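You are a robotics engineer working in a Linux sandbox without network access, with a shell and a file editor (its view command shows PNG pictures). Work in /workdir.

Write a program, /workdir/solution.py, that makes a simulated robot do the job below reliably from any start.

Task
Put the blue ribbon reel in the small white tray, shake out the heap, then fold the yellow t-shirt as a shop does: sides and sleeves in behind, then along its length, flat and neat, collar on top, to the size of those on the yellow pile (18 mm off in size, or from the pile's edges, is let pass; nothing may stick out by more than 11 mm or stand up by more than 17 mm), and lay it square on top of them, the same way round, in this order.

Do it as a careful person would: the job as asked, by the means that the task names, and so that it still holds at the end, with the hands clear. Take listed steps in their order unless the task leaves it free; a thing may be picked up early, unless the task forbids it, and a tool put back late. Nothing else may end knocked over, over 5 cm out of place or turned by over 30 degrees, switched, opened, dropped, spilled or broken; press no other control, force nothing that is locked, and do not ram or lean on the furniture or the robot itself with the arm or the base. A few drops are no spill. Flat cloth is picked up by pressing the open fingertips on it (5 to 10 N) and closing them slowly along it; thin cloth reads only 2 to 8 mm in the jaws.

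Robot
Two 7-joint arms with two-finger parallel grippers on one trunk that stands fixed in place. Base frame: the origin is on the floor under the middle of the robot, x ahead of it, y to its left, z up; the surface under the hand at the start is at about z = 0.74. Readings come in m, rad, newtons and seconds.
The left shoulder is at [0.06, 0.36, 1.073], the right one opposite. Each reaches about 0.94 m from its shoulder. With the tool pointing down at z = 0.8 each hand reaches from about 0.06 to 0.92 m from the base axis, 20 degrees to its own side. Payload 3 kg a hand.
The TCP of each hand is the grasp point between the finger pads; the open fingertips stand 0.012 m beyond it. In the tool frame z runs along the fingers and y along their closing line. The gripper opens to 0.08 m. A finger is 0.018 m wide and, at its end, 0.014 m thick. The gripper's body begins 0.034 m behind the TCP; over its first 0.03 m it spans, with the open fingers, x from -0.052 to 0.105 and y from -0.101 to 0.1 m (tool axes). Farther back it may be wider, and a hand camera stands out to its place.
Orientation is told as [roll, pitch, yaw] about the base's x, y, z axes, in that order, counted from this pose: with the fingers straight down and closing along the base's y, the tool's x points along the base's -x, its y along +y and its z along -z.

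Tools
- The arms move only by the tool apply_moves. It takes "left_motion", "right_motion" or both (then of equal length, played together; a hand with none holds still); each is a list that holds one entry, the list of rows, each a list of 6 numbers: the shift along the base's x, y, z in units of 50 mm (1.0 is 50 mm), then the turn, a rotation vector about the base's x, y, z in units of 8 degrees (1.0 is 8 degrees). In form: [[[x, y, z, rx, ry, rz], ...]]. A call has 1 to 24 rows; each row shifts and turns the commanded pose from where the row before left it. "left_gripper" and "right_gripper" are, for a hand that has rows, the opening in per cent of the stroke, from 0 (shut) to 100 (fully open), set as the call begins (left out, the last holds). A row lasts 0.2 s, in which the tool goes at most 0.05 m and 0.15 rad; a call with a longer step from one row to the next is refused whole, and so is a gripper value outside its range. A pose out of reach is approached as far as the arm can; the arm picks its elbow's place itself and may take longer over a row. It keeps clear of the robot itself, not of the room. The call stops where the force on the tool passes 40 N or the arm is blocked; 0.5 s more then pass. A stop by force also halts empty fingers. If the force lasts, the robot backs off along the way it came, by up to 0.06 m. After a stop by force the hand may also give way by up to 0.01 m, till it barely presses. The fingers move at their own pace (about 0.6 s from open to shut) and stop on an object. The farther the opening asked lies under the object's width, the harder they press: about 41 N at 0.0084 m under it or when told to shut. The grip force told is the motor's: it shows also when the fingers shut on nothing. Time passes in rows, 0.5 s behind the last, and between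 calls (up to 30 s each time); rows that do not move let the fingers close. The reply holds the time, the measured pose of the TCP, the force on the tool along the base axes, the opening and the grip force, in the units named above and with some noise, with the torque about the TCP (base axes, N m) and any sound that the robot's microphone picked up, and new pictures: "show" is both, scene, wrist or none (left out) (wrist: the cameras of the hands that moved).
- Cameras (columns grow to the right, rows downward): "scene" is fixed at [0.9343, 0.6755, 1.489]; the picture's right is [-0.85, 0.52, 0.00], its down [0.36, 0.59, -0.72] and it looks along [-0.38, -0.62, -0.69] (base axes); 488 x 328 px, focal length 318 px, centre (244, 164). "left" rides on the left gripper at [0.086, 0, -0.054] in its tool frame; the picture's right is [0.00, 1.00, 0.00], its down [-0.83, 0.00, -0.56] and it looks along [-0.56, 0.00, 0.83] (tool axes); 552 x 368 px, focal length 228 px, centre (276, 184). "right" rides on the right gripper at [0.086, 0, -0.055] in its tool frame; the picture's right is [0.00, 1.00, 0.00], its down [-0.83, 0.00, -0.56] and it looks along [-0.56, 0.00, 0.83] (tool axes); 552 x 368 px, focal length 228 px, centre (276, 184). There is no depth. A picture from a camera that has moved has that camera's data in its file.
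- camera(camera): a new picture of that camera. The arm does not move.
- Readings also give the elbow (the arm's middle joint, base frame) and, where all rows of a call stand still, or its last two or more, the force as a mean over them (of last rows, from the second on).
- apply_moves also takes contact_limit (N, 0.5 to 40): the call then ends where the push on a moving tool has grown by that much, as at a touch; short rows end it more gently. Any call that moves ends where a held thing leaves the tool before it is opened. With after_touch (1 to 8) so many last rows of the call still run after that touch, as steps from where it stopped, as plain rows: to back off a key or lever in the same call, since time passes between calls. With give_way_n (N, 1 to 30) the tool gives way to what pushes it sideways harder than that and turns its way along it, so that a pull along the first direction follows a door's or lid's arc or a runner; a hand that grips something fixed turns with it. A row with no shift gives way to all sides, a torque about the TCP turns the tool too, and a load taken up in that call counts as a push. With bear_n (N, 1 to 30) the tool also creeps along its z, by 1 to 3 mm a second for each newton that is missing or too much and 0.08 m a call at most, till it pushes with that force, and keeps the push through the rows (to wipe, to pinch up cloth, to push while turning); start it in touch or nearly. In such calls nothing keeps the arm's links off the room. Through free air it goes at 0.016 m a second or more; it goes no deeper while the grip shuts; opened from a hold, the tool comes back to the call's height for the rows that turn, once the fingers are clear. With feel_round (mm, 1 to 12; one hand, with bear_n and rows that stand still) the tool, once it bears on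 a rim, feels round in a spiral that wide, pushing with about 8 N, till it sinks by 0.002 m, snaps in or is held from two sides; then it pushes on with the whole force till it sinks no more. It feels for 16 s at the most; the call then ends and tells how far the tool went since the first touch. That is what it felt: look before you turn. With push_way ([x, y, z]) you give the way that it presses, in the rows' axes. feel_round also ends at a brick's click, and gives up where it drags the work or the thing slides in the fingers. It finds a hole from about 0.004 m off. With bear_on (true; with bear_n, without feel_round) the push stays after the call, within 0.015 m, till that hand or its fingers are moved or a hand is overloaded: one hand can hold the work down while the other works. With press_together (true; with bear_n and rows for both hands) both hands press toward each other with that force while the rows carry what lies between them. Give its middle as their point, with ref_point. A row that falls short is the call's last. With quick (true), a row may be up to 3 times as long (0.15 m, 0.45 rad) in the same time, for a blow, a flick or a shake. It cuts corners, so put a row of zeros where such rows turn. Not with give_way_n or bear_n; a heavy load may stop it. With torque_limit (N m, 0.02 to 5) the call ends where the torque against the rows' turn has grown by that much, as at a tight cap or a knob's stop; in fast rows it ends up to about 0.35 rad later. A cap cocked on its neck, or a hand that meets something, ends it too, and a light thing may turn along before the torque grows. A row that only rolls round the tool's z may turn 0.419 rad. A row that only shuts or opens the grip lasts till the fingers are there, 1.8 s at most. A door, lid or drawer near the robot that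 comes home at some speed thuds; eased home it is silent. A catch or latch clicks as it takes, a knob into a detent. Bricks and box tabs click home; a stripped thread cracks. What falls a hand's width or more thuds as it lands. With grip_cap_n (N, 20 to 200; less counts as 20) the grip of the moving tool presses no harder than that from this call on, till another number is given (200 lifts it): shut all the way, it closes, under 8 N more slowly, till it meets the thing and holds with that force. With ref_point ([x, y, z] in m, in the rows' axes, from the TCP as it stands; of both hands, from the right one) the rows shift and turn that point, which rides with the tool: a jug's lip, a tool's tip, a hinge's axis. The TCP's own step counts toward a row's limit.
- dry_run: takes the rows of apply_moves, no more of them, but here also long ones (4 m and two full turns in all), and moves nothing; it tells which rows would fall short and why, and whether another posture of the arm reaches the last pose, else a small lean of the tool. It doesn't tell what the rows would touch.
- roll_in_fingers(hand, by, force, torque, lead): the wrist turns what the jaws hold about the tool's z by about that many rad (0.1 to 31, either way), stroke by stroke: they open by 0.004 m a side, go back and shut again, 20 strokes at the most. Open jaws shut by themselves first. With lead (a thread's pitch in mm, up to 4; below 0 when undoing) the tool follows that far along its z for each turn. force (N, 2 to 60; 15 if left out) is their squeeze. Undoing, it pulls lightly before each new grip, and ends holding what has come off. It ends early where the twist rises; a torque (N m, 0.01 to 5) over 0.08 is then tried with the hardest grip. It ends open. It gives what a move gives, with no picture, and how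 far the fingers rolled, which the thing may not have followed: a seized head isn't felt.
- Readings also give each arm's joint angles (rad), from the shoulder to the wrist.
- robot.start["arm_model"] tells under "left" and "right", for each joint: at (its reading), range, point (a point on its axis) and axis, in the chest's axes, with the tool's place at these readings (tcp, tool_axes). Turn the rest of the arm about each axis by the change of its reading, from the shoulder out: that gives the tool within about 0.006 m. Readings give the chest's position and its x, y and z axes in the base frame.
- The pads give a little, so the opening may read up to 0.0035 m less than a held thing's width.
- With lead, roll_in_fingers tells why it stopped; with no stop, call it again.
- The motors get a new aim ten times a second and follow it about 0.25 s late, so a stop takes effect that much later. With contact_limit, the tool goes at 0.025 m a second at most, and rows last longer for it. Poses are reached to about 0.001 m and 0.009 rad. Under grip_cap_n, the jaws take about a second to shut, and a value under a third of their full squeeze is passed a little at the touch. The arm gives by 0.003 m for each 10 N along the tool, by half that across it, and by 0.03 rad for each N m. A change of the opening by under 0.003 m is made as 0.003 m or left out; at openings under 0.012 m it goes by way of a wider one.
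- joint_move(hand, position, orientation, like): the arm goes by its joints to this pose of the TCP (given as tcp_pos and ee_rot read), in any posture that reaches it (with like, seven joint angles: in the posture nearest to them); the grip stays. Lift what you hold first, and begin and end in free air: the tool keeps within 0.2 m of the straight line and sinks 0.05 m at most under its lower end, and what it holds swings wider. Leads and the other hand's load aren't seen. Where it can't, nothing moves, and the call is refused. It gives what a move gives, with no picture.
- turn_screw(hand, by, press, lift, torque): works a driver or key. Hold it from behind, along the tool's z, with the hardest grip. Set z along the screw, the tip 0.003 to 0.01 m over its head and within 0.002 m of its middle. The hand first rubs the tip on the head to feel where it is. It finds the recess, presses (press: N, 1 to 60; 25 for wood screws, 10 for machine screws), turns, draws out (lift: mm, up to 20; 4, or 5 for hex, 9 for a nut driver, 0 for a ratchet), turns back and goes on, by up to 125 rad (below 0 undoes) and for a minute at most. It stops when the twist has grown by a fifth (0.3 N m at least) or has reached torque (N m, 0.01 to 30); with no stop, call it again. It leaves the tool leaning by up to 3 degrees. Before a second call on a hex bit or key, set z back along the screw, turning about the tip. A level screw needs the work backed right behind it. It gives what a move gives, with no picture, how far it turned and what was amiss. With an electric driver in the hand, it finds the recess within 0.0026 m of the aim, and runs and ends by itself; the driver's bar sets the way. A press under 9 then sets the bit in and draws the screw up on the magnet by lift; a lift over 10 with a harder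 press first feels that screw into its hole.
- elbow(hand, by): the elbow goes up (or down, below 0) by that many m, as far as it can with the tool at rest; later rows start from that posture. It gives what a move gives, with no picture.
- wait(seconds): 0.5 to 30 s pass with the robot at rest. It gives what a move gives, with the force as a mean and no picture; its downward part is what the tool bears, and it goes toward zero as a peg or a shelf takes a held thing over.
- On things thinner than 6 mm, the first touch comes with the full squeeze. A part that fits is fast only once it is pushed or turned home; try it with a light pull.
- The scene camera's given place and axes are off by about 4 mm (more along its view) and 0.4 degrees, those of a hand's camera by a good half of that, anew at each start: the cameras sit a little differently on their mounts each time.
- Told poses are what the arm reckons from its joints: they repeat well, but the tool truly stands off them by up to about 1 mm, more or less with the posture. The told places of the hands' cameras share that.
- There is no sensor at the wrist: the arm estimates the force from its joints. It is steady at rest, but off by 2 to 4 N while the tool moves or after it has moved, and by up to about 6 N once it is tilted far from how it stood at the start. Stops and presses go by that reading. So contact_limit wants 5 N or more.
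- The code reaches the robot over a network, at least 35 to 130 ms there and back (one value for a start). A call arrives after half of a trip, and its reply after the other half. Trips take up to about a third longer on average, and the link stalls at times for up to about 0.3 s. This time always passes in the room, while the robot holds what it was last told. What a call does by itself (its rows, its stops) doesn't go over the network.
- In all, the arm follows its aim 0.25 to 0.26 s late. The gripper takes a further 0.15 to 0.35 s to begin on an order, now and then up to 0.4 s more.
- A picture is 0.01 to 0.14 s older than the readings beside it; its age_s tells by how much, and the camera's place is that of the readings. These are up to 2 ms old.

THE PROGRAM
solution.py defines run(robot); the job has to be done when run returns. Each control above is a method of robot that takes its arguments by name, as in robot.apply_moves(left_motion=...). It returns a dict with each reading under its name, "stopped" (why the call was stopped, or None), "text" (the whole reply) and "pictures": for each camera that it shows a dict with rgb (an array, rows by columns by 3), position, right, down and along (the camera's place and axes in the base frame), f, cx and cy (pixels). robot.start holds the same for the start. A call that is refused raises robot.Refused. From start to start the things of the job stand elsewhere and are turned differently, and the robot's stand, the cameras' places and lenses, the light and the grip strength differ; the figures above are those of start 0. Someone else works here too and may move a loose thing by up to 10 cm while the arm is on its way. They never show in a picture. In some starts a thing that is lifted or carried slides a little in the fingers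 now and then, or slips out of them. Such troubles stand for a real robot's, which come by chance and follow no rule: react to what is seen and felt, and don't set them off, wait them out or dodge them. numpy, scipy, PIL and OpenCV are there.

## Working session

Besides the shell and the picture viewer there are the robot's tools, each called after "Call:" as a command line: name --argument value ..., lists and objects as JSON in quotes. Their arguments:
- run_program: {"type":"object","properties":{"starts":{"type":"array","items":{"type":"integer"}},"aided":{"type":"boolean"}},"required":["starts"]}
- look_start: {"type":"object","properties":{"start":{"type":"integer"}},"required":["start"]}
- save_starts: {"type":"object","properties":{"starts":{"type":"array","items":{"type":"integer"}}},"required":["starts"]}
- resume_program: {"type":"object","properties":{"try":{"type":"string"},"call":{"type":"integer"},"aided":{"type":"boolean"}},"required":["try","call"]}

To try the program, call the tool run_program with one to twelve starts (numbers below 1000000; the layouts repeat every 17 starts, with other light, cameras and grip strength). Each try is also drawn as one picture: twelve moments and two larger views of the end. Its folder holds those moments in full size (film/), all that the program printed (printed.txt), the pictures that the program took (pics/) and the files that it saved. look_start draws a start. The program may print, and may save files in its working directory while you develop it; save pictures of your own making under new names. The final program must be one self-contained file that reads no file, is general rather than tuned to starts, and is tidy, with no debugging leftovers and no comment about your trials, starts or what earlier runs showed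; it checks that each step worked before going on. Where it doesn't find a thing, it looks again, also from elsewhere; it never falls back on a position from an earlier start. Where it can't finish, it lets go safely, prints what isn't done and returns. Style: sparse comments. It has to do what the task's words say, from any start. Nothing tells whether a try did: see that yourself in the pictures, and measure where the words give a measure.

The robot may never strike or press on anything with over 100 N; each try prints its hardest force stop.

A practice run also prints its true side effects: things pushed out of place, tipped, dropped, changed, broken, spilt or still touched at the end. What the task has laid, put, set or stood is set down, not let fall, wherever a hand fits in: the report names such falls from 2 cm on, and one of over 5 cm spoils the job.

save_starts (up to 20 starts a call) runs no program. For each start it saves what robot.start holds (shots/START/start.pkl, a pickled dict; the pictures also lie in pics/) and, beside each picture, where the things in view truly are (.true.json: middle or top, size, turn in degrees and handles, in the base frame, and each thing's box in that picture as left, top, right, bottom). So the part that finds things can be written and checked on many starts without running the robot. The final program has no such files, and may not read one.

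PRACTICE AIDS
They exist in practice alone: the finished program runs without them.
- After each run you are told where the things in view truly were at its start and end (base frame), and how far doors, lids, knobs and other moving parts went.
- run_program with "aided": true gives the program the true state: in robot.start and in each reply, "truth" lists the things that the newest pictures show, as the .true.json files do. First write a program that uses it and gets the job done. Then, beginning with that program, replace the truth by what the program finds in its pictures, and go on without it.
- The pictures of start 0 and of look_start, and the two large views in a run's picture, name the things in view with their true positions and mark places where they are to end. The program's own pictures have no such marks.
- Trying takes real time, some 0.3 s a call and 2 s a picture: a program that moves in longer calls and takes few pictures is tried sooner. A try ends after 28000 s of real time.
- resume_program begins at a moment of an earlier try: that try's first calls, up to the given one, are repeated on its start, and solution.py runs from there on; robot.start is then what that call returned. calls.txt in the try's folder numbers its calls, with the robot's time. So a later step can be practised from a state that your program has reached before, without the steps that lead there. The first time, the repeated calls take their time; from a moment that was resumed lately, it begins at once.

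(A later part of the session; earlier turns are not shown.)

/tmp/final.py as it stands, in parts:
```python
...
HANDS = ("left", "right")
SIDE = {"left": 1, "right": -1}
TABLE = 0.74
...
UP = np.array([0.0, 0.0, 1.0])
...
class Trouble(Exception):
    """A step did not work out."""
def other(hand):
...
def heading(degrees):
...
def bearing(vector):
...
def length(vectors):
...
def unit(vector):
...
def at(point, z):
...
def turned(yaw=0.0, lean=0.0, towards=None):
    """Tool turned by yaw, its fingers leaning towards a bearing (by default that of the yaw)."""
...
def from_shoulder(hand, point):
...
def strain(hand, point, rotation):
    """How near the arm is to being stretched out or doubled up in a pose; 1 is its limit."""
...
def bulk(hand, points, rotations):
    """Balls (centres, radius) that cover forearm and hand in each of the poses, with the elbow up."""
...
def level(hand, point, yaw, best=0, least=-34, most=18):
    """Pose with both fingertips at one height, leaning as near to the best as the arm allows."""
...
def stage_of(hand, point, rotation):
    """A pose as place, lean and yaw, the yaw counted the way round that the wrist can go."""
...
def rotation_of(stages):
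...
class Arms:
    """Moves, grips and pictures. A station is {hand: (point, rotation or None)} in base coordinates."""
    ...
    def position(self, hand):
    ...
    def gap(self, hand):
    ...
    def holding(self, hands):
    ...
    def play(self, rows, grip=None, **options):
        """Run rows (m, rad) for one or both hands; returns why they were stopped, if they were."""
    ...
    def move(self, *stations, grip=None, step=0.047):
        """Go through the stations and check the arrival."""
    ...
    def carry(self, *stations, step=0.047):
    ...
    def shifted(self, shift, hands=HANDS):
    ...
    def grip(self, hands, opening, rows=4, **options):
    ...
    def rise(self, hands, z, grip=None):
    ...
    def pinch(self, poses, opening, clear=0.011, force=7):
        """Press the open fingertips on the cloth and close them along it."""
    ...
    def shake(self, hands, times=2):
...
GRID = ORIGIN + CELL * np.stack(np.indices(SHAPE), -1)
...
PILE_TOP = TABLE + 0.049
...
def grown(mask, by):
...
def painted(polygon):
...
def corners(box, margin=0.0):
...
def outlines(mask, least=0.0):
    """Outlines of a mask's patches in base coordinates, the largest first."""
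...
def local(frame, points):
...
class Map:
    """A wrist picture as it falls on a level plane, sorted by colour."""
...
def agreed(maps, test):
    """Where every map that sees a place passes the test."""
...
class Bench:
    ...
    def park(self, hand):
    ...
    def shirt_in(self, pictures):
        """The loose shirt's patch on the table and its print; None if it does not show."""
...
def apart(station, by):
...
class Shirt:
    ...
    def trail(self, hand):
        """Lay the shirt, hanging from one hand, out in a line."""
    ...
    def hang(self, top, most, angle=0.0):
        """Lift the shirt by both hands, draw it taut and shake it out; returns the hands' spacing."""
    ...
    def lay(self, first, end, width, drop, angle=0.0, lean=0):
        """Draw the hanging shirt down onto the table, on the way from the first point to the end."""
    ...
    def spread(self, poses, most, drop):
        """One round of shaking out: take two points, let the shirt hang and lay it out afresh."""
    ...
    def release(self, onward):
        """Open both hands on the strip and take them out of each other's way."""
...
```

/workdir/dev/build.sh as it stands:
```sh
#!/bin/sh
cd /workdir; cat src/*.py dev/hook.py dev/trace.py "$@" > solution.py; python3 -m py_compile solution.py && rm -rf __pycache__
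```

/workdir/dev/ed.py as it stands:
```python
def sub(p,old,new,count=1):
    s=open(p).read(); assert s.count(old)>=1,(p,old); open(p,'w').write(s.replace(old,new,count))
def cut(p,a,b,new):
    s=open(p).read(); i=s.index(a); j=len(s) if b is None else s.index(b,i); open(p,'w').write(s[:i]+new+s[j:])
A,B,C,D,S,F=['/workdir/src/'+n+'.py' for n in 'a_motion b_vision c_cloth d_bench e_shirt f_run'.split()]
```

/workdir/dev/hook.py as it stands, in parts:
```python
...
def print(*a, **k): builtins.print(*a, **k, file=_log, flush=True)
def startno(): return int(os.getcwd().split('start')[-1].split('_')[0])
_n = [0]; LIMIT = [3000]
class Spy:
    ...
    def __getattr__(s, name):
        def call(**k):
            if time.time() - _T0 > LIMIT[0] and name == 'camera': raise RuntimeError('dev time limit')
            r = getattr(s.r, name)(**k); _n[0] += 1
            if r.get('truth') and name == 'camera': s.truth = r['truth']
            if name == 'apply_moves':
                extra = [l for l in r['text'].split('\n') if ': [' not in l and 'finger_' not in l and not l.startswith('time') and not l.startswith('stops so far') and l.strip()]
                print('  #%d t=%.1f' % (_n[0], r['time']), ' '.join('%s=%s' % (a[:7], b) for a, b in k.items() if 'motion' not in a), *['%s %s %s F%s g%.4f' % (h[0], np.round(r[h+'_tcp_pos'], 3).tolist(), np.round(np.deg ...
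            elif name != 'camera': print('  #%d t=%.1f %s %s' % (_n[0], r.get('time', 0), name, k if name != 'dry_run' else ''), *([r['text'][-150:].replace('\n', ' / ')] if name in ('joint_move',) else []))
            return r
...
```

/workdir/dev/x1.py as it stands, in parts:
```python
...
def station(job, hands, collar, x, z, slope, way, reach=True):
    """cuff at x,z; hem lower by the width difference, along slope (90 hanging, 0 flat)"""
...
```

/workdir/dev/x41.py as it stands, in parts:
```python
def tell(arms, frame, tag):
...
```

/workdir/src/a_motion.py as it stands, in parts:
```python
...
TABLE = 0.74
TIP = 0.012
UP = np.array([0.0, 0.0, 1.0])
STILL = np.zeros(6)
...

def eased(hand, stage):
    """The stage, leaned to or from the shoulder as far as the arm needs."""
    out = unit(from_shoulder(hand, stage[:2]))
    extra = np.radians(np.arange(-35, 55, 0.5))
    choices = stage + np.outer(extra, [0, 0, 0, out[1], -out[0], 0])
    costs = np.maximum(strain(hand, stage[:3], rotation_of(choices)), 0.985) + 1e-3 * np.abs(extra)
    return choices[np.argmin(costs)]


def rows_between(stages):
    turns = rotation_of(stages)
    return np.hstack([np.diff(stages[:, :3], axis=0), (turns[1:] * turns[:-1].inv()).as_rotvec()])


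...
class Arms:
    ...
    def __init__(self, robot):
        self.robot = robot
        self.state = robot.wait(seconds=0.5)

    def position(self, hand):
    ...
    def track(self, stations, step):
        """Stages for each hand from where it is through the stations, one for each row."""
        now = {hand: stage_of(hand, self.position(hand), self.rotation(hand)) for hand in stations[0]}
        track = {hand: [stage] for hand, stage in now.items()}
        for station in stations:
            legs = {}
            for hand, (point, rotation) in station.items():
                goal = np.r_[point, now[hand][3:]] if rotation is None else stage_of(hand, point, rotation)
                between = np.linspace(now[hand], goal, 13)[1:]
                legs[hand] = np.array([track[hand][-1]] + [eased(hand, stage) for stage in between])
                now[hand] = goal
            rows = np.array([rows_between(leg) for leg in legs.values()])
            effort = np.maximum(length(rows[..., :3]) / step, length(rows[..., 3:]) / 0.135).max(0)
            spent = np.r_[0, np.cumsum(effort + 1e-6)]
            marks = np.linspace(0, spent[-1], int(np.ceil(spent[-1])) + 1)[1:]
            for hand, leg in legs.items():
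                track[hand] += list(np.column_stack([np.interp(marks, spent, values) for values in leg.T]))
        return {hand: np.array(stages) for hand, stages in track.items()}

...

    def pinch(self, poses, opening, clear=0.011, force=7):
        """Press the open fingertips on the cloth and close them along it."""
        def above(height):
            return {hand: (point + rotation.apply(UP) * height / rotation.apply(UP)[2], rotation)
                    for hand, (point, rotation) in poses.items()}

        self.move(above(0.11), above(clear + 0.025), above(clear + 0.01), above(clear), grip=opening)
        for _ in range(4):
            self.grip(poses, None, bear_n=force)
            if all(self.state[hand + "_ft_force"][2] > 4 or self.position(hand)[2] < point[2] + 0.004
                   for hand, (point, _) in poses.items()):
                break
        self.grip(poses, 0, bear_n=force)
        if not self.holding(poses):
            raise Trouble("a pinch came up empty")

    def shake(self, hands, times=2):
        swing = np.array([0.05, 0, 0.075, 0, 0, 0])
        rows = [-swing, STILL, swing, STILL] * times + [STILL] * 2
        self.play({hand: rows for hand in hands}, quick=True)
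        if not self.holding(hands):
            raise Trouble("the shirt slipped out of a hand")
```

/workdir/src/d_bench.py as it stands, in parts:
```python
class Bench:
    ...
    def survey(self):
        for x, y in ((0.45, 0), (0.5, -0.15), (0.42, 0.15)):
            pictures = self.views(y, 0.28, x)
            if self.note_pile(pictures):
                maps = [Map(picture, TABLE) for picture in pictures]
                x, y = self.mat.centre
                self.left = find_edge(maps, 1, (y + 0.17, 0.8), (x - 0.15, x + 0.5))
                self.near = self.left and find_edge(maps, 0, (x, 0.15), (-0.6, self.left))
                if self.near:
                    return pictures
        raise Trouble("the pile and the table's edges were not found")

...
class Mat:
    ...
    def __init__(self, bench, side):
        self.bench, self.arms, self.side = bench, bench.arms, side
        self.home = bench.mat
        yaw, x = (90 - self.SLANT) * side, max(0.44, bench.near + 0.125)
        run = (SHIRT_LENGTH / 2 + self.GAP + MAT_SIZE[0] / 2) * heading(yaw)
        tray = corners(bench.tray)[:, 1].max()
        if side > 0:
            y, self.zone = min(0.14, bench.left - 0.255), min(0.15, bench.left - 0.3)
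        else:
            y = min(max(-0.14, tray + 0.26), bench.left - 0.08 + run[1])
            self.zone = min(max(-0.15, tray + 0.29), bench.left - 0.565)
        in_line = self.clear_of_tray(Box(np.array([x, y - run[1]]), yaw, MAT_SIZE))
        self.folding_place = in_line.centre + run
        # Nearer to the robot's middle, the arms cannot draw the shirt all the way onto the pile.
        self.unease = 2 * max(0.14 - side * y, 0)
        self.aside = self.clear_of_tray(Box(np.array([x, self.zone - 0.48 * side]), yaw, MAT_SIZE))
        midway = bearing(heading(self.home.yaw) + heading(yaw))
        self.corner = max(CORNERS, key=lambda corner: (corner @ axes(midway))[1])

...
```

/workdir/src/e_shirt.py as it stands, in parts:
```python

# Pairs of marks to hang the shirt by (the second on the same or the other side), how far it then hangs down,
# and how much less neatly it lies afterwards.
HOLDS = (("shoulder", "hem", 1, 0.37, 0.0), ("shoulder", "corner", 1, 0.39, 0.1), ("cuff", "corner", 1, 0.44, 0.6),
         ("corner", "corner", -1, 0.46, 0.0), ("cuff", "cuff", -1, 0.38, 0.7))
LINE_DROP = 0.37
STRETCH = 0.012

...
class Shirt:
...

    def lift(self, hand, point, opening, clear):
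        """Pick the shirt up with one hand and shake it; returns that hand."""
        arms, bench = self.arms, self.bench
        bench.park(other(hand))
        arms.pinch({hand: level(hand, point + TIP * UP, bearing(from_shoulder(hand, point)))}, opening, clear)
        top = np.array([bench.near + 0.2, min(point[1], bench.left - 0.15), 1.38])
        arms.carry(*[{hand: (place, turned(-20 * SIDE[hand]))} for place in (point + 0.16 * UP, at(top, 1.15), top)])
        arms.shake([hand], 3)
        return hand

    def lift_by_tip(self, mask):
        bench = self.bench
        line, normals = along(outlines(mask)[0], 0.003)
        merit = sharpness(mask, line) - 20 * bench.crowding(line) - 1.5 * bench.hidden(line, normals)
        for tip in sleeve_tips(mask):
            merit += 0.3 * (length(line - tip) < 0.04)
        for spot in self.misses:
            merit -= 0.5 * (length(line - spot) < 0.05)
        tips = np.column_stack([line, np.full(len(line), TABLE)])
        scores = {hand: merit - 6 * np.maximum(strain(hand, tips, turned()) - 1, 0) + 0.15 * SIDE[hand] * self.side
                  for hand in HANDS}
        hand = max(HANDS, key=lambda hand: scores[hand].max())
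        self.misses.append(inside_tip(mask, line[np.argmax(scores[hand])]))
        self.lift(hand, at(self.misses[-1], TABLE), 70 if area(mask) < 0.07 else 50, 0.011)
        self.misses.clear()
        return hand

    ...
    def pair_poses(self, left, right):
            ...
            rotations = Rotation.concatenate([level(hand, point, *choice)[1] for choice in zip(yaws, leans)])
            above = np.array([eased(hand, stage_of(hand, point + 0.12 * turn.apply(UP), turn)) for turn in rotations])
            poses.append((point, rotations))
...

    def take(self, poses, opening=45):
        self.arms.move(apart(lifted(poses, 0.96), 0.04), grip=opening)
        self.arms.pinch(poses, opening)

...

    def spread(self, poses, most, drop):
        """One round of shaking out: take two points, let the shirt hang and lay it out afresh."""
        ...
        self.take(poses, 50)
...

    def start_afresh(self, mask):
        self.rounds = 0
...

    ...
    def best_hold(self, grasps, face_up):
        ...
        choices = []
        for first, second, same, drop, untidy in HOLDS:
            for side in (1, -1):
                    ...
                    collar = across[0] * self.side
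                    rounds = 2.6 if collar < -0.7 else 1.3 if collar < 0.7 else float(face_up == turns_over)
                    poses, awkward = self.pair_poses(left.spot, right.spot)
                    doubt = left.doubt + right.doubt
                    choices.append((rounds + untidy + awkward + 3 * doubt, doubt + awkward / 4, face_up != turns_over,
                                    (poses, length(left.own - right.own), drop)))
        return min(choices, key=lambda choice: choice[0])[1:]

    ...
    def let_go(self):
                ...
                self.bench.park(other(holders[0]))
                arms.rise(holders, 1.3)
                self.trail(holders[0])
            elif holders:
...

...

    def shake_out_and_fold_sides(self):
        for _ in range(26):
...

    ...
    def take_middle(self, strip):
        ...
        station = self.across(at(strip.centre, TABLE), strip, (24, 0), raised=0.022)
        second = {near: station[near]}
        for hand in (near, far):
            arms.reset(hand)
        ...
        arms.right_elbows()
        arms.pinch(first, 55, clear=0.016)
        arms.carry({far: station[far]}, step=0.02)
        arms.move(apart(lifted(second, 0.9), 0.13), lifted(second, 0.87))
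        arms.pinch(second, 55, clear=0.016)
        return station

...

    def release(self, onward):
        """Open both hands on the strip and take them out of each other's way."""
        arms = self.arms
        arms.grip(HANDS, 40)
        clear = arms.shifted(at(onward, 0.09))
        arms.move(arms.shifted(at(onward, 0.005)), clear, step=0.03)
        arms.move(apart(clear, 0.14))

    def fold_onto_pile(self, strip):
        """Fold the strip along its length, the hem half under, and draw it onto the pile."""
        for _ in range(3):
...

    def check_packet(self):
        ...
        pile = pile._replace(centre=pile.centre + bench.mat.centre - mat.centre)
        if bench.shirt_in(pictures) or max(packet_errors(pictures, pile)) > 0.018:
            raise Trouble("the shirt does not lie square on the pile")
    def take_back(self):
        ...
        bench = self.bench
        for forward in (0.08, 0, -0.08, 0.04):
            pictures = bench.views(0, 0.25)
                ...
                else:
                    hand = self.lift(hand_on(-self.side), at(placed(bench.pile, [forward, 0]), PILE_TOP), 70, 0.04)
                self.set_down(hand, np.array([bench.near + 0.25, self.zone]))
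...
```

```bash
cd /workdir; cp -r src /tmp/src_050; python3 - <<'E'
exec(open('/workdir/dev/ed.py').read())
sub(A,'TIP = 0.012\n','''# The lower front edge of the shelf over the table: how far behind the table's near edge, and how high.
SHELF = np.array([0.475, 1.435])
TIP = 0.012
''')
cut(A,'def eased(','def rows_between','''def headroom(balls, near):
    """The least gap between an arm and the shelf, in each of its poses."""
    return np.min([length(np.maximum(SHELF + [near, 0] - centres[:, ::2], 0)) - radius for centres, radius in balls], 0)


def eased(hand, stage, near):
    """The stage, leaned to or from the shoulder as far as the arm and the shelf need."""
    out = unit(from_shoulder(hand, stage[:2]))
    extra = np.radians(np.arange(-35, 55, 0.5))
    choices = stage + np.outer(extra, [0, 0, 0, out[1], -out[0], 0])
    rotations = rotation_of(choices)
    costs = np.maximum(strain(hand, stage[:3], rotations), 0.985) + 1e-3 * np.abs(extra)
    if stage[2] > TABLE + 0.3 and stage[0] > near + 0.25:
        costs += 4 * np.maximum(0.03 - headroom(bulk(hand, choices[:, :3], rotations), near), 0)
    return choices[np.argmin(costs)]


''')
sub(A,'''        self.robot = robot
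''','''        self.robot = robot
        self.near = 0.2
''')
sub(A,'[eased(hand, stage) for stage in between]','[eased(hand, stage, self.near) for stage in between]')
cut(A,'    def pinch(','    def shake','''    def pinch(self, poses, opening, clear=0.011, force=7):
        """Press the open fingertips on the cloth and close them along it."""
        def above(height):
            return {hand: (point + rotation.apply(UP) * height / rotation.apply(UP)[2], rotation)
                    for hand, (point, rotation) in poses.items()}

        self.move(above(0.11), above(clear + 0.025), above(clear + 0.01), above(clear), grip=opening)
        for _ in range(10):
            self.grip(poses, None, bear_n=force)
            if all(self.state[hand + "_ft_force"][2] > 5 or self.position(hand)[2] < point[2] + 0.004
                   for hand, (point, _) in poses.items()):
                break
        self.grip(poses, 0, bear_n=force)

    def take(self, poses, opening, clear=0.011):
        """Pinch the cloth; a hand that gets less than front and back of it has a second go, a little harder."""
        self.pinch(poses, opening, clear)
        thin = {hand: pose for hand, pose in poses.items() if self.gap(hand) < 0.0029}
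        if thin:
            self.grip(thin, opening)
            self.pinch(thin, opening + 5, clear, 9)
        if not self.holding(poses):
            raise Trouble("a pinch came up empty")

''')
sub(D,'''                if self.near:
                    return pictures''','''                if self.near:
                    self.arms.near = self.near
                    return pictures''')
sub(D,'y, self.zone = min(0.14, bench.left - 0.255)','y, self.zone = min(0.18, bench.left - 0.255)')
cut(S,'# Pairs of marks','LINE_DROP','''# Pairs of marks to hang the shirt by (the second on the same or the other side), how far it then hangs down,
# at what slant it is laid so that the next hold is within reach, and how much less neatly it lies afterwards.
HOLDS = (("shoulder", "hem", 1, 0.37, 0, 0.0), ("shoulder", "corner", 1, 0.39, 0, 0.1), ("cuff", "corner", 1, 0.44, 0, 0.6),
         ("corner", "corner", -1, 0.46, 20, 0.0), ("cuff", "cuff", -1, 0.38, 0, 0.7))
SKEW = 0.006
''')
cut(S,'    def lift(','    def lift_by_tip','''    def hoist(self, hand):
        """Raise the shirt with one hand and shake it; returns that hand."""
        arms, bench = self.arms, self.bench
        point = arms.position(hand)
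        top = np.array([bench.near + 0.2, min(point[1], bench.left - 0.15), 1.38])
        way = (at(point, max(point[2], TABLE + 0.16)), at(top, max(point[2], 1.15)), top)
        arms.carry(*[{hand: (place, turned(-20 * SIDE[hand]))} for place in way])
        arms.shake([hand], 3)
        return hand

    def lift(self, hand, point, opening, clear):
        self.bench.park(other(hand))
        self.arms.take({hand: level(hand, point + TIP * UP, bearing(from_shoulder(hand, point)))}, opening, clear)
        return self.hoist(hand)

''')
sub(S,'''            above = np.array([eased(hand, stage_of(hand, point + 0.12 * turn.apply(UP), turn)) for turn in rotations])''',
'''            above = np.array([eased(hand, stage_of(hand, point + 0.12 * turn.apply(UP), turn), self.bench.near)
                              for turn in rotations])''')
sub(S,'        self.arms.pinch(poses, opening)','        self.arms.take(poses, opening)')
cut(S,'    def spread(','    def start_afresh','''    def spread(self, poses, most, drop, slant=0):
        """One round of shaking out: take two points, let the shirt hang and lay it out afresh."""
        arms, angle = self.arms, -slant * self.side
        way = heading(angle)
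        self.take(poses, 50)
        start = np.array([max(self.bench.near + 0.04, 0.34), self.zone - 0.07 * way[1]])
        width = self.hang(at(start + max(0.03, 0.4 - start[0]) * way, TABLE + drop + 0.07), most, angle)
        end = start + drop * way
        aside = abs(end[1]) + 0.36 - width / 2
        end -= way * max(end[0] - min(0.83, 0.06 + np.sqrt(0.86 ** 2 - aside ** 2)), 0)
        self.lay(end - min(drop + 0.04, (end[0] - 0.27) / way[0]) * way, end, width, drop, angle)
        arms.grip(HANDS, 55)
        arms.move(arms.shifted(at(0.015 * way, 0.05)), arms.shifted(at(0.015 * way, 0.11)))

''')
sub(S,'for first, second, same, drop, untidy in HOLDS:','for first, second, same, drop, slant, untidy in HOLDS:')
sub(S,'''                    rounds = 2.6 if collar < -0.7 else 1.3 if collar < 0.7 else float(face_up == turns_over)
''','''                    if collar < -0.7:
                        continue
                    rounds = 1.3 if collar < 0.7 else float(face_up == turns_over)
''')
sub(S,'(poses, length(left.own - right.own), drop)))','(poses, length(left.own - right.own), drop, slant)))')
sub(S,'''                arms.rise(holders, 1.3)
                self.trail(holders[0])''','''                self.trail(self.hoist(holders[0]))''')
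sub(S,'''        second = {near: station[near]}
''','''        second = {near: (station[near][0] - at(SKEW * heading(strip.yaw), 0), station[near][1])}
''')
sub(S,'arms.pinch(first, 55, clear=0.016)','arms.take(first, 55, clear=0.016)')
sub(S,'arms.pinch(second, 55, clear=0.016)','arms.take(second, 55, clear=0.016)')
cut(S,'    def release(','    def fold_onto_pile','''    def release(self, onward):
        """Open both hands on the strip and take them out of each other's way, the far one higher."""
        arms = self.arms
        arms.grip(HANDS, 40)
        arms.play({hand: [np.r_[onward / 2, 0.0025, 0, 0, 0]] * 2 for hand in HANDS})
        clear = {hand: (arms.position(hand) + (0.09 - 0.03 * SIDE[hand] * self.side) * UP, None) for hand in HANDS}
        arms.move(clear, step=0.03)
        arms.move(apart(clear, 0.14))

''')
sub(S,'for forward in (0.08, 0, -0.08, 0.04):','for forward in (0, -0.05, 0.04, -0.08):')
sub(S,'PILE_TOP), 70, 0.04)','PILE_TOP), 70, 0.032)')
E
grep -n "def packet_errors" -A14 src/c_cloth.py; cat dev/pol.py | head -60
```

```text
142:def packet_errors(pictures, pile):
143-    """By how much the folded shirt overhangs the pile, exceeds its size and has its print out of place."""
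144-    maps = [Map(picture, PILE_TOP + 0.014) for picture in pictures]
145-    around = painted(corners(pile, 0.06))
146-    cloth = agreed(maps, lambda view: view.yellow | view.pink) & around
147-    flower = agreed(maps, lambda view: view.pink) & around
148-    if area(flower) < 0.002:
149-        raise Trouble("the shirt does not lie face up on the pile")
150-    points = local(pile, outlines(grown(grown(cloth, -0.002), 0.002))[0])
151-    return ((np.abs(points) - PILE_SIZE / 2).max(), (np.ptp(points, axis=0) - PILE_SIZE).max(),
152-            np.abs(local(pile, GRID[flower].mean(0)) - PRINT + [PILE_SIZE[0] / 2, 0]).max())
exec(open('/workdir/dev/off.py').read())
import ast
def cases(run):
    L=open(f'/workdir/runs/{run}/log.txt').read().split('\n'); P=pairs(run); out=[]
    T=None; k=-1; cams=[]
    calls=[l.split() for l in open(f'/workdir/runs/{run}/calls.txt') if l[0].isdigit()]
    views=sorted(glob.glob(f'/workdir/runs/{run}/v*_view.png'))
    ts=[]
    for i,l in enumerate(L):
        if l.startswith('TRUE') and 'yellow t-shirt' in l: T=ast.literal_eval(l[l.index('{'):l.rindex('}')+1]); 
        if l.startswith('> work_on'): ts.append((float(l.split('mask(')[1][:5]),T))
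    S=pickle.load(open(sorted(glob.glob(f'/workdir/runs/{run}/state*.pkl'))[-1],'rb'))
    j=0
    for n,ps in P:
        b=Bench(None); B_=S['Bench']; b.near,b.left,b.tray=B_['near'],B_['left'],Box(*B_['tray'])
        if not b.note_pile(ps): b.pile=Box(np.array([0.5,0.9]),0,PILE_SIZE)
        f=b.shirt_in(ps)
        if f and j<len(ts) and abs(area(f[0])-ts[j][0])<0.0006:
            class M: side=S['Mat']['side']; zone=S['Mat']['zone']
            out.append((n,ps,b,M,f,ts[j][1])); j+=1
    return out
if __name__=='__main__':
  ims=[]
  for run in sys.argv[1:]:
    for n,ps,b,M,(mask,flower),T in cases(run):
        if area(mask)<0.075: continue
        sh=Shirt(b,M); lie=fit_shirt(mask)
        grasps={(mark,side):find_grasp(mask,lie,mark,side) for mark in MARKS for side in (1,-1)}
        own=np.array(T['own_corners'])[:,:2] if T else np.zeros((4,2))
        d=lambda g,idx: int(1000*length(own[idx]-g.spot).min())
        print(run,n,'a %.3f m %.2f ov %.2f'%(area(mask),lie.match,lie.overlap),' '.join('%s%+d:%.2f%s'%(k[0][:3],k[1],g.doubt,'(%d)'%d(g,slice(0,2) if k[0]=='corner' else slice(2,4)) if k[0] in('corner','cuff') else '') for k,g in grasps.items()))
        im=draw(run[:3]+' '+n,ps,[g.spot for k,g in grasps.items() if k[0]=='corner'],[placed(lie,SHIRT)],crop=(100,440,350,800) )
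        for i,p in enumerate(own): 
            c=cells(p); cv2.circle(im,(int(799-c[0]),int(439-c[1])),5,(255,0,0) if i<2 else (0,150,0),2)
        ims.append(cv2.resize(im,None,fx=0.7,fy=0.7))
  while len(ims)%5: ims.append(0*ims[0])
  cv2.imwrite('/tmp/a.png',np.vstack([np.hstack(ims[i:i+5]) for i in range(0,len(ims),5)]))
```

```bash
cd /workdir; python3 - <<'E'
exec(open('/workdir/dev/ed.py').read())
sub(S,'''        if bench.shirt_in(pictures) or max(packet_errors(pictures, pile)) > 0.018:''','''        if bench.shirt_in(pictures) or np.any(np.array(packet_errors(pictures, pile)) > [0.018, 0.018, 0.025]):''')
sub('/workdir/dev/hook.py',"r['stopped'] or '', ' / '.join(extra)[:260])","r['stopped'] or '', ' / '.join(extra)[:260], *(['E'] + [np.round(r[h+'_elbow'], 2).tolist() for h in HANDS] if r['stopped'] and 'block' in r['stopped'] or abs(r['left_tcp_pos'][1] - r['right_tcp_pos'][1]) < 0.1 else []))")
sub('/workdir/dev/hook.py','LIMIT = [3000]','LIMIT = [2100]')
E
cat > dev/full.py <<'E'
_cp = Shirt.check_packet
def _cp2(self):
    pile = self.bench.pile
    tell(self.arms, pile, 'patted')
    return _cp(self)
Shirt.check_packet = _cp2
_lf0 = Shirt.length_fold
def _lf2(self, strip, *a):
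    print('GAPS', self.arms.gap('left'), self.arms.gap('right')); tell(self.arms, strip, 'both  '); return _lf0(self, strip, *a)
Shirt.length_fold = _lf2
_tm0 = Shirt.take_middle
def _tm2(self, strip):
    arms = self.arms
    tell(arms, strip, 'strip ')
    def carry(*a, **k):
        tell(arms, strip, 'far   '); Arms.carry(arms, *a, **k); tell(arms, strip, 'leaned')
    arms.carry = carry
    try: return _tm0(self, strip)
    finally: del arms.carry
Shirt.take_middle = _tm2
_pat0 = Shirt.pat
def _pat2(self, hand, pile):
    tell(self.arms, pile, 'laid  '); return _pat0(self, hand, pile)
Shirt.pat = _pat2
_pe0 = packet_errors
def packet_errors(pictures, pile):
    maps = [Map(picture, PILE_TOP + 0.014) for picture in pictures]
    around = painted(corners(pile, 0.06))
    cloth = agreed(maps, lambda view: view.yellow | view.pink) & around
    flower = agreed(maps, lambda view: view.pink) & around
    P = local(pile, outlines(grown(grown(cloth, -0.002), 0.002))[0])
    if flower.any(): print('EXTENT', np.round(P.min(0) * 1000), np.round(P.max(0) * 1000), 'print', np.round(local(pile, GRID[flower].mean(0)) * 1000))
    return _pe0(pictures, pile)
E
cat > /tmp/t.py <<'E'
exec(open('/workdir/dev/off.py').read())
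for near in (0.245,0.3,0.35):
  for x,z in ((0.58,1.17),(0.66,1.16),(0.70,1.15),(0.75,1.145),(0.8,1.135),(0.83,1.135),(0.7,1.3)):
    t=time.time(); s=eased('left',stage_of('left',np.array([x,0.32,z]),turned(-97)),near)
    print(near,x,z,np.round(np.degrees(s[3:]),0),'%.3f'%headroom(bulk('left',s[None,:3],rotation_of(s[None])),near)[0],'%.2f'%strain('left',s[:3],rotation_of(s)),'%.4f'%(time.time()-t))
E
python3 /tmp/t.py; sh dev/build.sh dev/x41.py dev/full.py
```

```text
0.245 0.58 1.17 [  0.   0. -97.] 0.096 0.76 0.0039
0.245 0.66 1.16 [ -0.  -2. -97.] 0.030 0.83 0.0025
0.245 0.7 1.15 [ -1. -10. -97.] 0.031 0.83 0.0021
0.245 0.75 1.145 [ -1. -19. -97.] 0.031 0.84 0.0020
0.245 0.8 1.135 [ -1. -24. -97.] 0.031 0.88 0.0020
0.245 0.83 1.135 [ -1. -26. -97.] 0.030 0.91 0.0019
0.245 0.7 1.3 [ -1.  -9. -97.] -0.002 0.95 0.0023
0.3 0.58 1.17 [  0.   0. -97.] 0.151 0.76 0.0020
0.3 0.66 1.16 [  0.   0. -97.] 0.073 0.85 0.0019
0.3 0.7 1.15 [  0.   0. -97.] 0.038 0.89 0.0023
0.3 0.75 1.145 [ -0.  -8. -97.] 0.030 0.90 0.0020
0.3 0.8 1.135 [ -1. -16. -97.] 0.031 0.92 0.0020
0.3 0.83 1.135 [ -1. -21. -97.] 0.032 0.93 0.0019
0.3 0.7 1.3 [ -3. -49. -97.] 0.030 0.74 0.0019
0.35 0.58 1.17 [  0.   0. -97.] 0.200 0.76 0.0013
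0.35 0.66 1.16 [  0.   0. -97.] 0.122 0.85 0.0019
0.35 0.7 1.15 [  0.   0. -97.] 0.085 0.89 0.0022
0.35 0.75 1.145 [  0.   0. -97.] 0.040 0.95 0.0022
0.35 0.8 1.135 [ -0.  -7. -97.] 0.031 0.97 0.0020
0.35 0.83 1.135 [ -1. -13. -97.] 0.031 0.98 0.0019
0.35 0.7 1.3 [ -1. -15. -97.] 0.030 0.92 0.0019
```

Call:
run_program --starts '[53,57,52,54,60,47]' --aided true

```text
start 53: the program ran to its end; ended at 726 s after 290 calls; force stops 0; side effects: tee board was pushed out of place; picture: runs/051_start53/film.png
truly, at the start (base frame, m): blue ribbon reel middle [0.41, 0.139, 0.8], turned -88.0 degrees; small white tray top [0.651, -0.435, 0.744], turned -114.0 degrees; yellow t-shirt middle [0.602, 0.465, 0.775], its own corners (two of the hem, then the upper outer ends) [[0.661, 0.49, 0.741], [0.611, 0.443, 0.741], [0.497, 0.475, 0.742], [0.577, 0.504, 0.741]], the middle of its top edge [0.586, 0.486, 0.817], 17% lying open; folded yellow t-shirt middle [0.476, 0.141, 0.779], turned -87.0 degrees; folded yellow t-shirt middle [0.485, 0.145, 0.758], turned -89.0 degrees; grey pile mat middle [0.48, 0.142, 0.744], turned -88.0 degrees; small white tray middle [0.651, -0.435, 0.75], turned -114.0 degrees
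truly, at the end (base frame, m): blue ribbon reel middle [0.656, -0.445, 0.755], turned -151.0 degrees; small white tray top [0.651, -0.434, 0.744], turned -114.0 degrees; yellow t-shirt middle [0.486, 0.176, 0.748], its own corners (two of the hem, then the upper outer ends) [[0.413, -0.043, 0.742], [0.509, -0.056, 0.741], [0.449, 0.305, 0.746], [0.544, 0.295, 0.742]], the middle of its top edge [0.496, 0.38, 0.742], 50% lying open

start 57: the program ran to its end; ended at 376 s after 171 calls; force stops 0; side effects: none; picture: runs/051_start57/film.png
truly, at the start (base frame, m): blue ribbon reel middle [0.467, 0.222, 0.8], turned -90.0 degrees; small white tray top [0.715, -0.345, 0.744], turned -95.0 degrees; yellow t-shirt middle [0.745, 0.525, 0.775], its own corners (two of the hem, then the upper outer ends) [[0.803, 0.554, 0.741], [0.755, 0.504, 0.741], [0.64, 0.53, 0.742], [0.718, 0.563, 0.741]], the middle of its top edge [0.728, 0.545, 0.817], 17% lying open; folded yellow t-shirt middle [0.533, 0.222, 0.779], turned -89.0 degrees; folded yellow t-shirt middle [0.54, 0.224, 0.758], turned -90.0 degrees; grey pile mat middle [0.537, 0.222, 0.744], turned -90.0 degrees; small white tray middle [0.715, -0.345, 0.75], turned -95.0 degrees
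truly, at the end (base frame, m): blue ribbon reel middle [0.716, -0.344, 0.755], turned -143.0 degrees; small white tray top [0.715, -0.345, 0.744], turned -95.0 degrees; yellow t-shirt middle [0.523, 0.223, 0.799], its own corners (two of the hem, then the upper outer ends) [[0.606, 0.296, 0.803], [0.614, 0.171, 0.802], [0.57, 0.269, 0.801], [0.572, 0.182, 0.795]], the middle of its top edge [0.648, 0.236, 0.788], 30% lying open; moss disc middle [0.829, 0.18, 1.492], turned -90.0 degrees

start 52: the program ran to its end; ended at 481 s after 215 calls; force stops 0; side effects: none; picture: runs/051_start52/film.png
truly, at the start (base frame, m): blue ribbon reel middle [0.514, 0.015, 0.8], turned -76.0 degrees; small white tray top [0.73, -0.496, 0.744], turned -74.0 degrees; yellow t-shirt middle [0.808, 0.372, 0.775], its own corners (two of the hem, then the upper outer ends) [[0.869, 0.394, 0.741], [0.816, 0.349, 0.741], [0.705, 0.387, 0.742], [0.785, 0.412, 0.741]], the middle of its top edge [0.793, 0.393, 0.817], 17% lying open; folded yellow t-shirt middle [0.578, 0.031, 0.779], turned -75.0 degrees; folded yellow t-shirt middle [0.586, 0.041, 0.758], turned -76.0 degrees; grey pile mat middle [0.582, 0.033, 0.744], turned -76.0 degrees; small white tray middle [0.73, -0.496, 0.75], turned -74.0 degrees
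truly, at the end (base frame, m): blue ribbon reel middle [0.729, -0.495, 0.755], turned -127.0 degrees; small white tray top [0.73, -0.496, 0.744], turned -74.0 degrees; yellow t-shirt middle [0.56, 0.031, 0.799], its own corners (two of the hem, then the upper outer ends) [[0.637, 0.103, 0.797], [0.658, 0.028, 0.799], [0.602, 0.087, 0.8], [0.612, 0.005, 0.8]], the middle of its top edge [0.681, 0.069, 0.791], 30% lying open

start 54: the program ran to its end; ended at 757 s after 307 calls; force stops 0; side effects: tee board was pushed out of place; picture: runs/051_start54/film.png
truly, at the start (base frame, m): blue ribbon reel middle [0.402, -0.228, 0.8], turned -72.0 degrees; small white tray top [0.639, -0.71, 0.744], turned -63.0 degrees; yellow t-shirt middle [0.707, 0.171, 0.775], its own corners (two of the hem, then the upper outer ends) [[0.768, 0.194, 0.741], [0.715, 0.148, 0.741], [0.603, 0.185, 0.742], [0.684, 0.211, 0.741]], the middle of its top edge [0.692, 0.192, 0.817], 17% lying open; folded yellow t-shirt middle [0.465, -0.208, 0.779], turned -71.0 degrees; folded yellow t-shirt middle [0.472, -0.199, 0.758], turned -73.0 degrees; grey pile mat middle [0.468, -0.206, 0.744], turned -72.0 degrees
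truly, at the end (base frame, m): blue ribbon reel middle [0.638, -0.709, 0.755], turned -125.0 degrees; small white tray top [0.639, -0.711, 0.744], turned -63.0 degrees; yellow t-shirt middle [0.7, -0.333, 0.745], its own corners (two of the hem, then the upper outer ends) [[0.822, -0.046, 0.753], [0.616, -0.277, 0.756], [0.785, -0.621, 0.751], [0.51, -0.177, 0.745]], the middle of its top edge [0.564, -0.459, 0.742], 63% lying open

start 60: the program ran to its end; ended at 423 s after 189 calls; force stops 0; side effects: none; picture: runs/051_start60/film.png
truly, at the start (base frame, m): blue ribbon reel middle [0.393, 0.111, 0.8], turned -94.0 degrees; small white tray top [0.628, -0.473, 0.744], turned -113.0 degrees; yellow t-shirt middle [0.504, -0.203, 0.776], its own corners (two of the hem, then the upper outer ends) [[0.431, -0.199, 0.743], [0.516, -0.181, 0.76], [0.52, -0.304, 0.741], [0.45, -0.126, 0.741]], the middle of its top edge [0.597, -0.251, 0.742], 17% lying open; folded yellow t-shirt middle [0.459, 0.105, 0.779], turned -94.0 degrees; folded yellow t-shirt middle [0.465, 0.103, 0.758], turned -95.0 degrees; grey pile mat middle [0.463, 0.105, 0.744], turned -94.0 degrees; small white tray middle [0.628, -0.473, 0.75], turned -113.0 degrees
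truly, at the end (base frame, m): blue ribbon reel middle [0.627, -0.47, 0.755], turned -160.0 degrees; small white tray top [0.628, -0.473, 0.744], turned -113.0 degrees; yellow t-shirt middle [0.446, 0.115, 0.8], its own corners (two of the hem, then the upper outer ends) [[0.555, 0.138, 0.795], [0.54, 0.024, 0.796], [0.499, 0.145, 0.799], [0.478, 0.06, 0.8]], the middle of its top edge [0.571, 0.108, 0.785], 29% lying open

start 47: the program ran to its end; ended at 393 s after 176 calls; force stops 0; side effects: none; picture: runs/051_start47/film.png
truly, at the start (base frame, m): blue ribbon reel middle [0.48, 0.21, 0.8], turned -98.0 degrees; small white tray top [0.681, -0.468, 0.744], turned -75.0 degrees; yellow t-shirt middle [0.746, 0.473, 0.775], its own corners (two of the hem, then the upper outer ends) [[0.807, 0.494, 0.741], [0.753, 0.451, 0.741], [0.642, 0.491, 0.742], [0.724, 0.514, 0.741]], the middle of its top edge [0.731, 0.495, 0.817], 17% lying open; folded yellow t-shirt middle [0.546, 0.201, 0.779], turned -97.0 degrees; folded yellow t-shirt middle [0.552, 0.196, 0.758], turned -98.0 degrees; grey pile mat middle [0.55, 0.201, 0.744], turned -98.0 degrees
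truly, at the end (base frame, m): blue ribbon reel middle [0.683, -0.466, 0.755], turned -162.0 degrees; small white tray top [0.681, -0.468, 0.744], turned -75.0 degrees; yellow t-shirt middle [0.539, 0.209, 0.801], its own corners (two of the hem, then the upper outer ends) [[0.65, 0.26, 0.801], [0.631, 0.125, 0.806], [0.576, 0.25, 0.81], [0.578, 0.175, 0.8]], the middle of its top edge [0.652, 0.204, 0.796], 27% lying open
```

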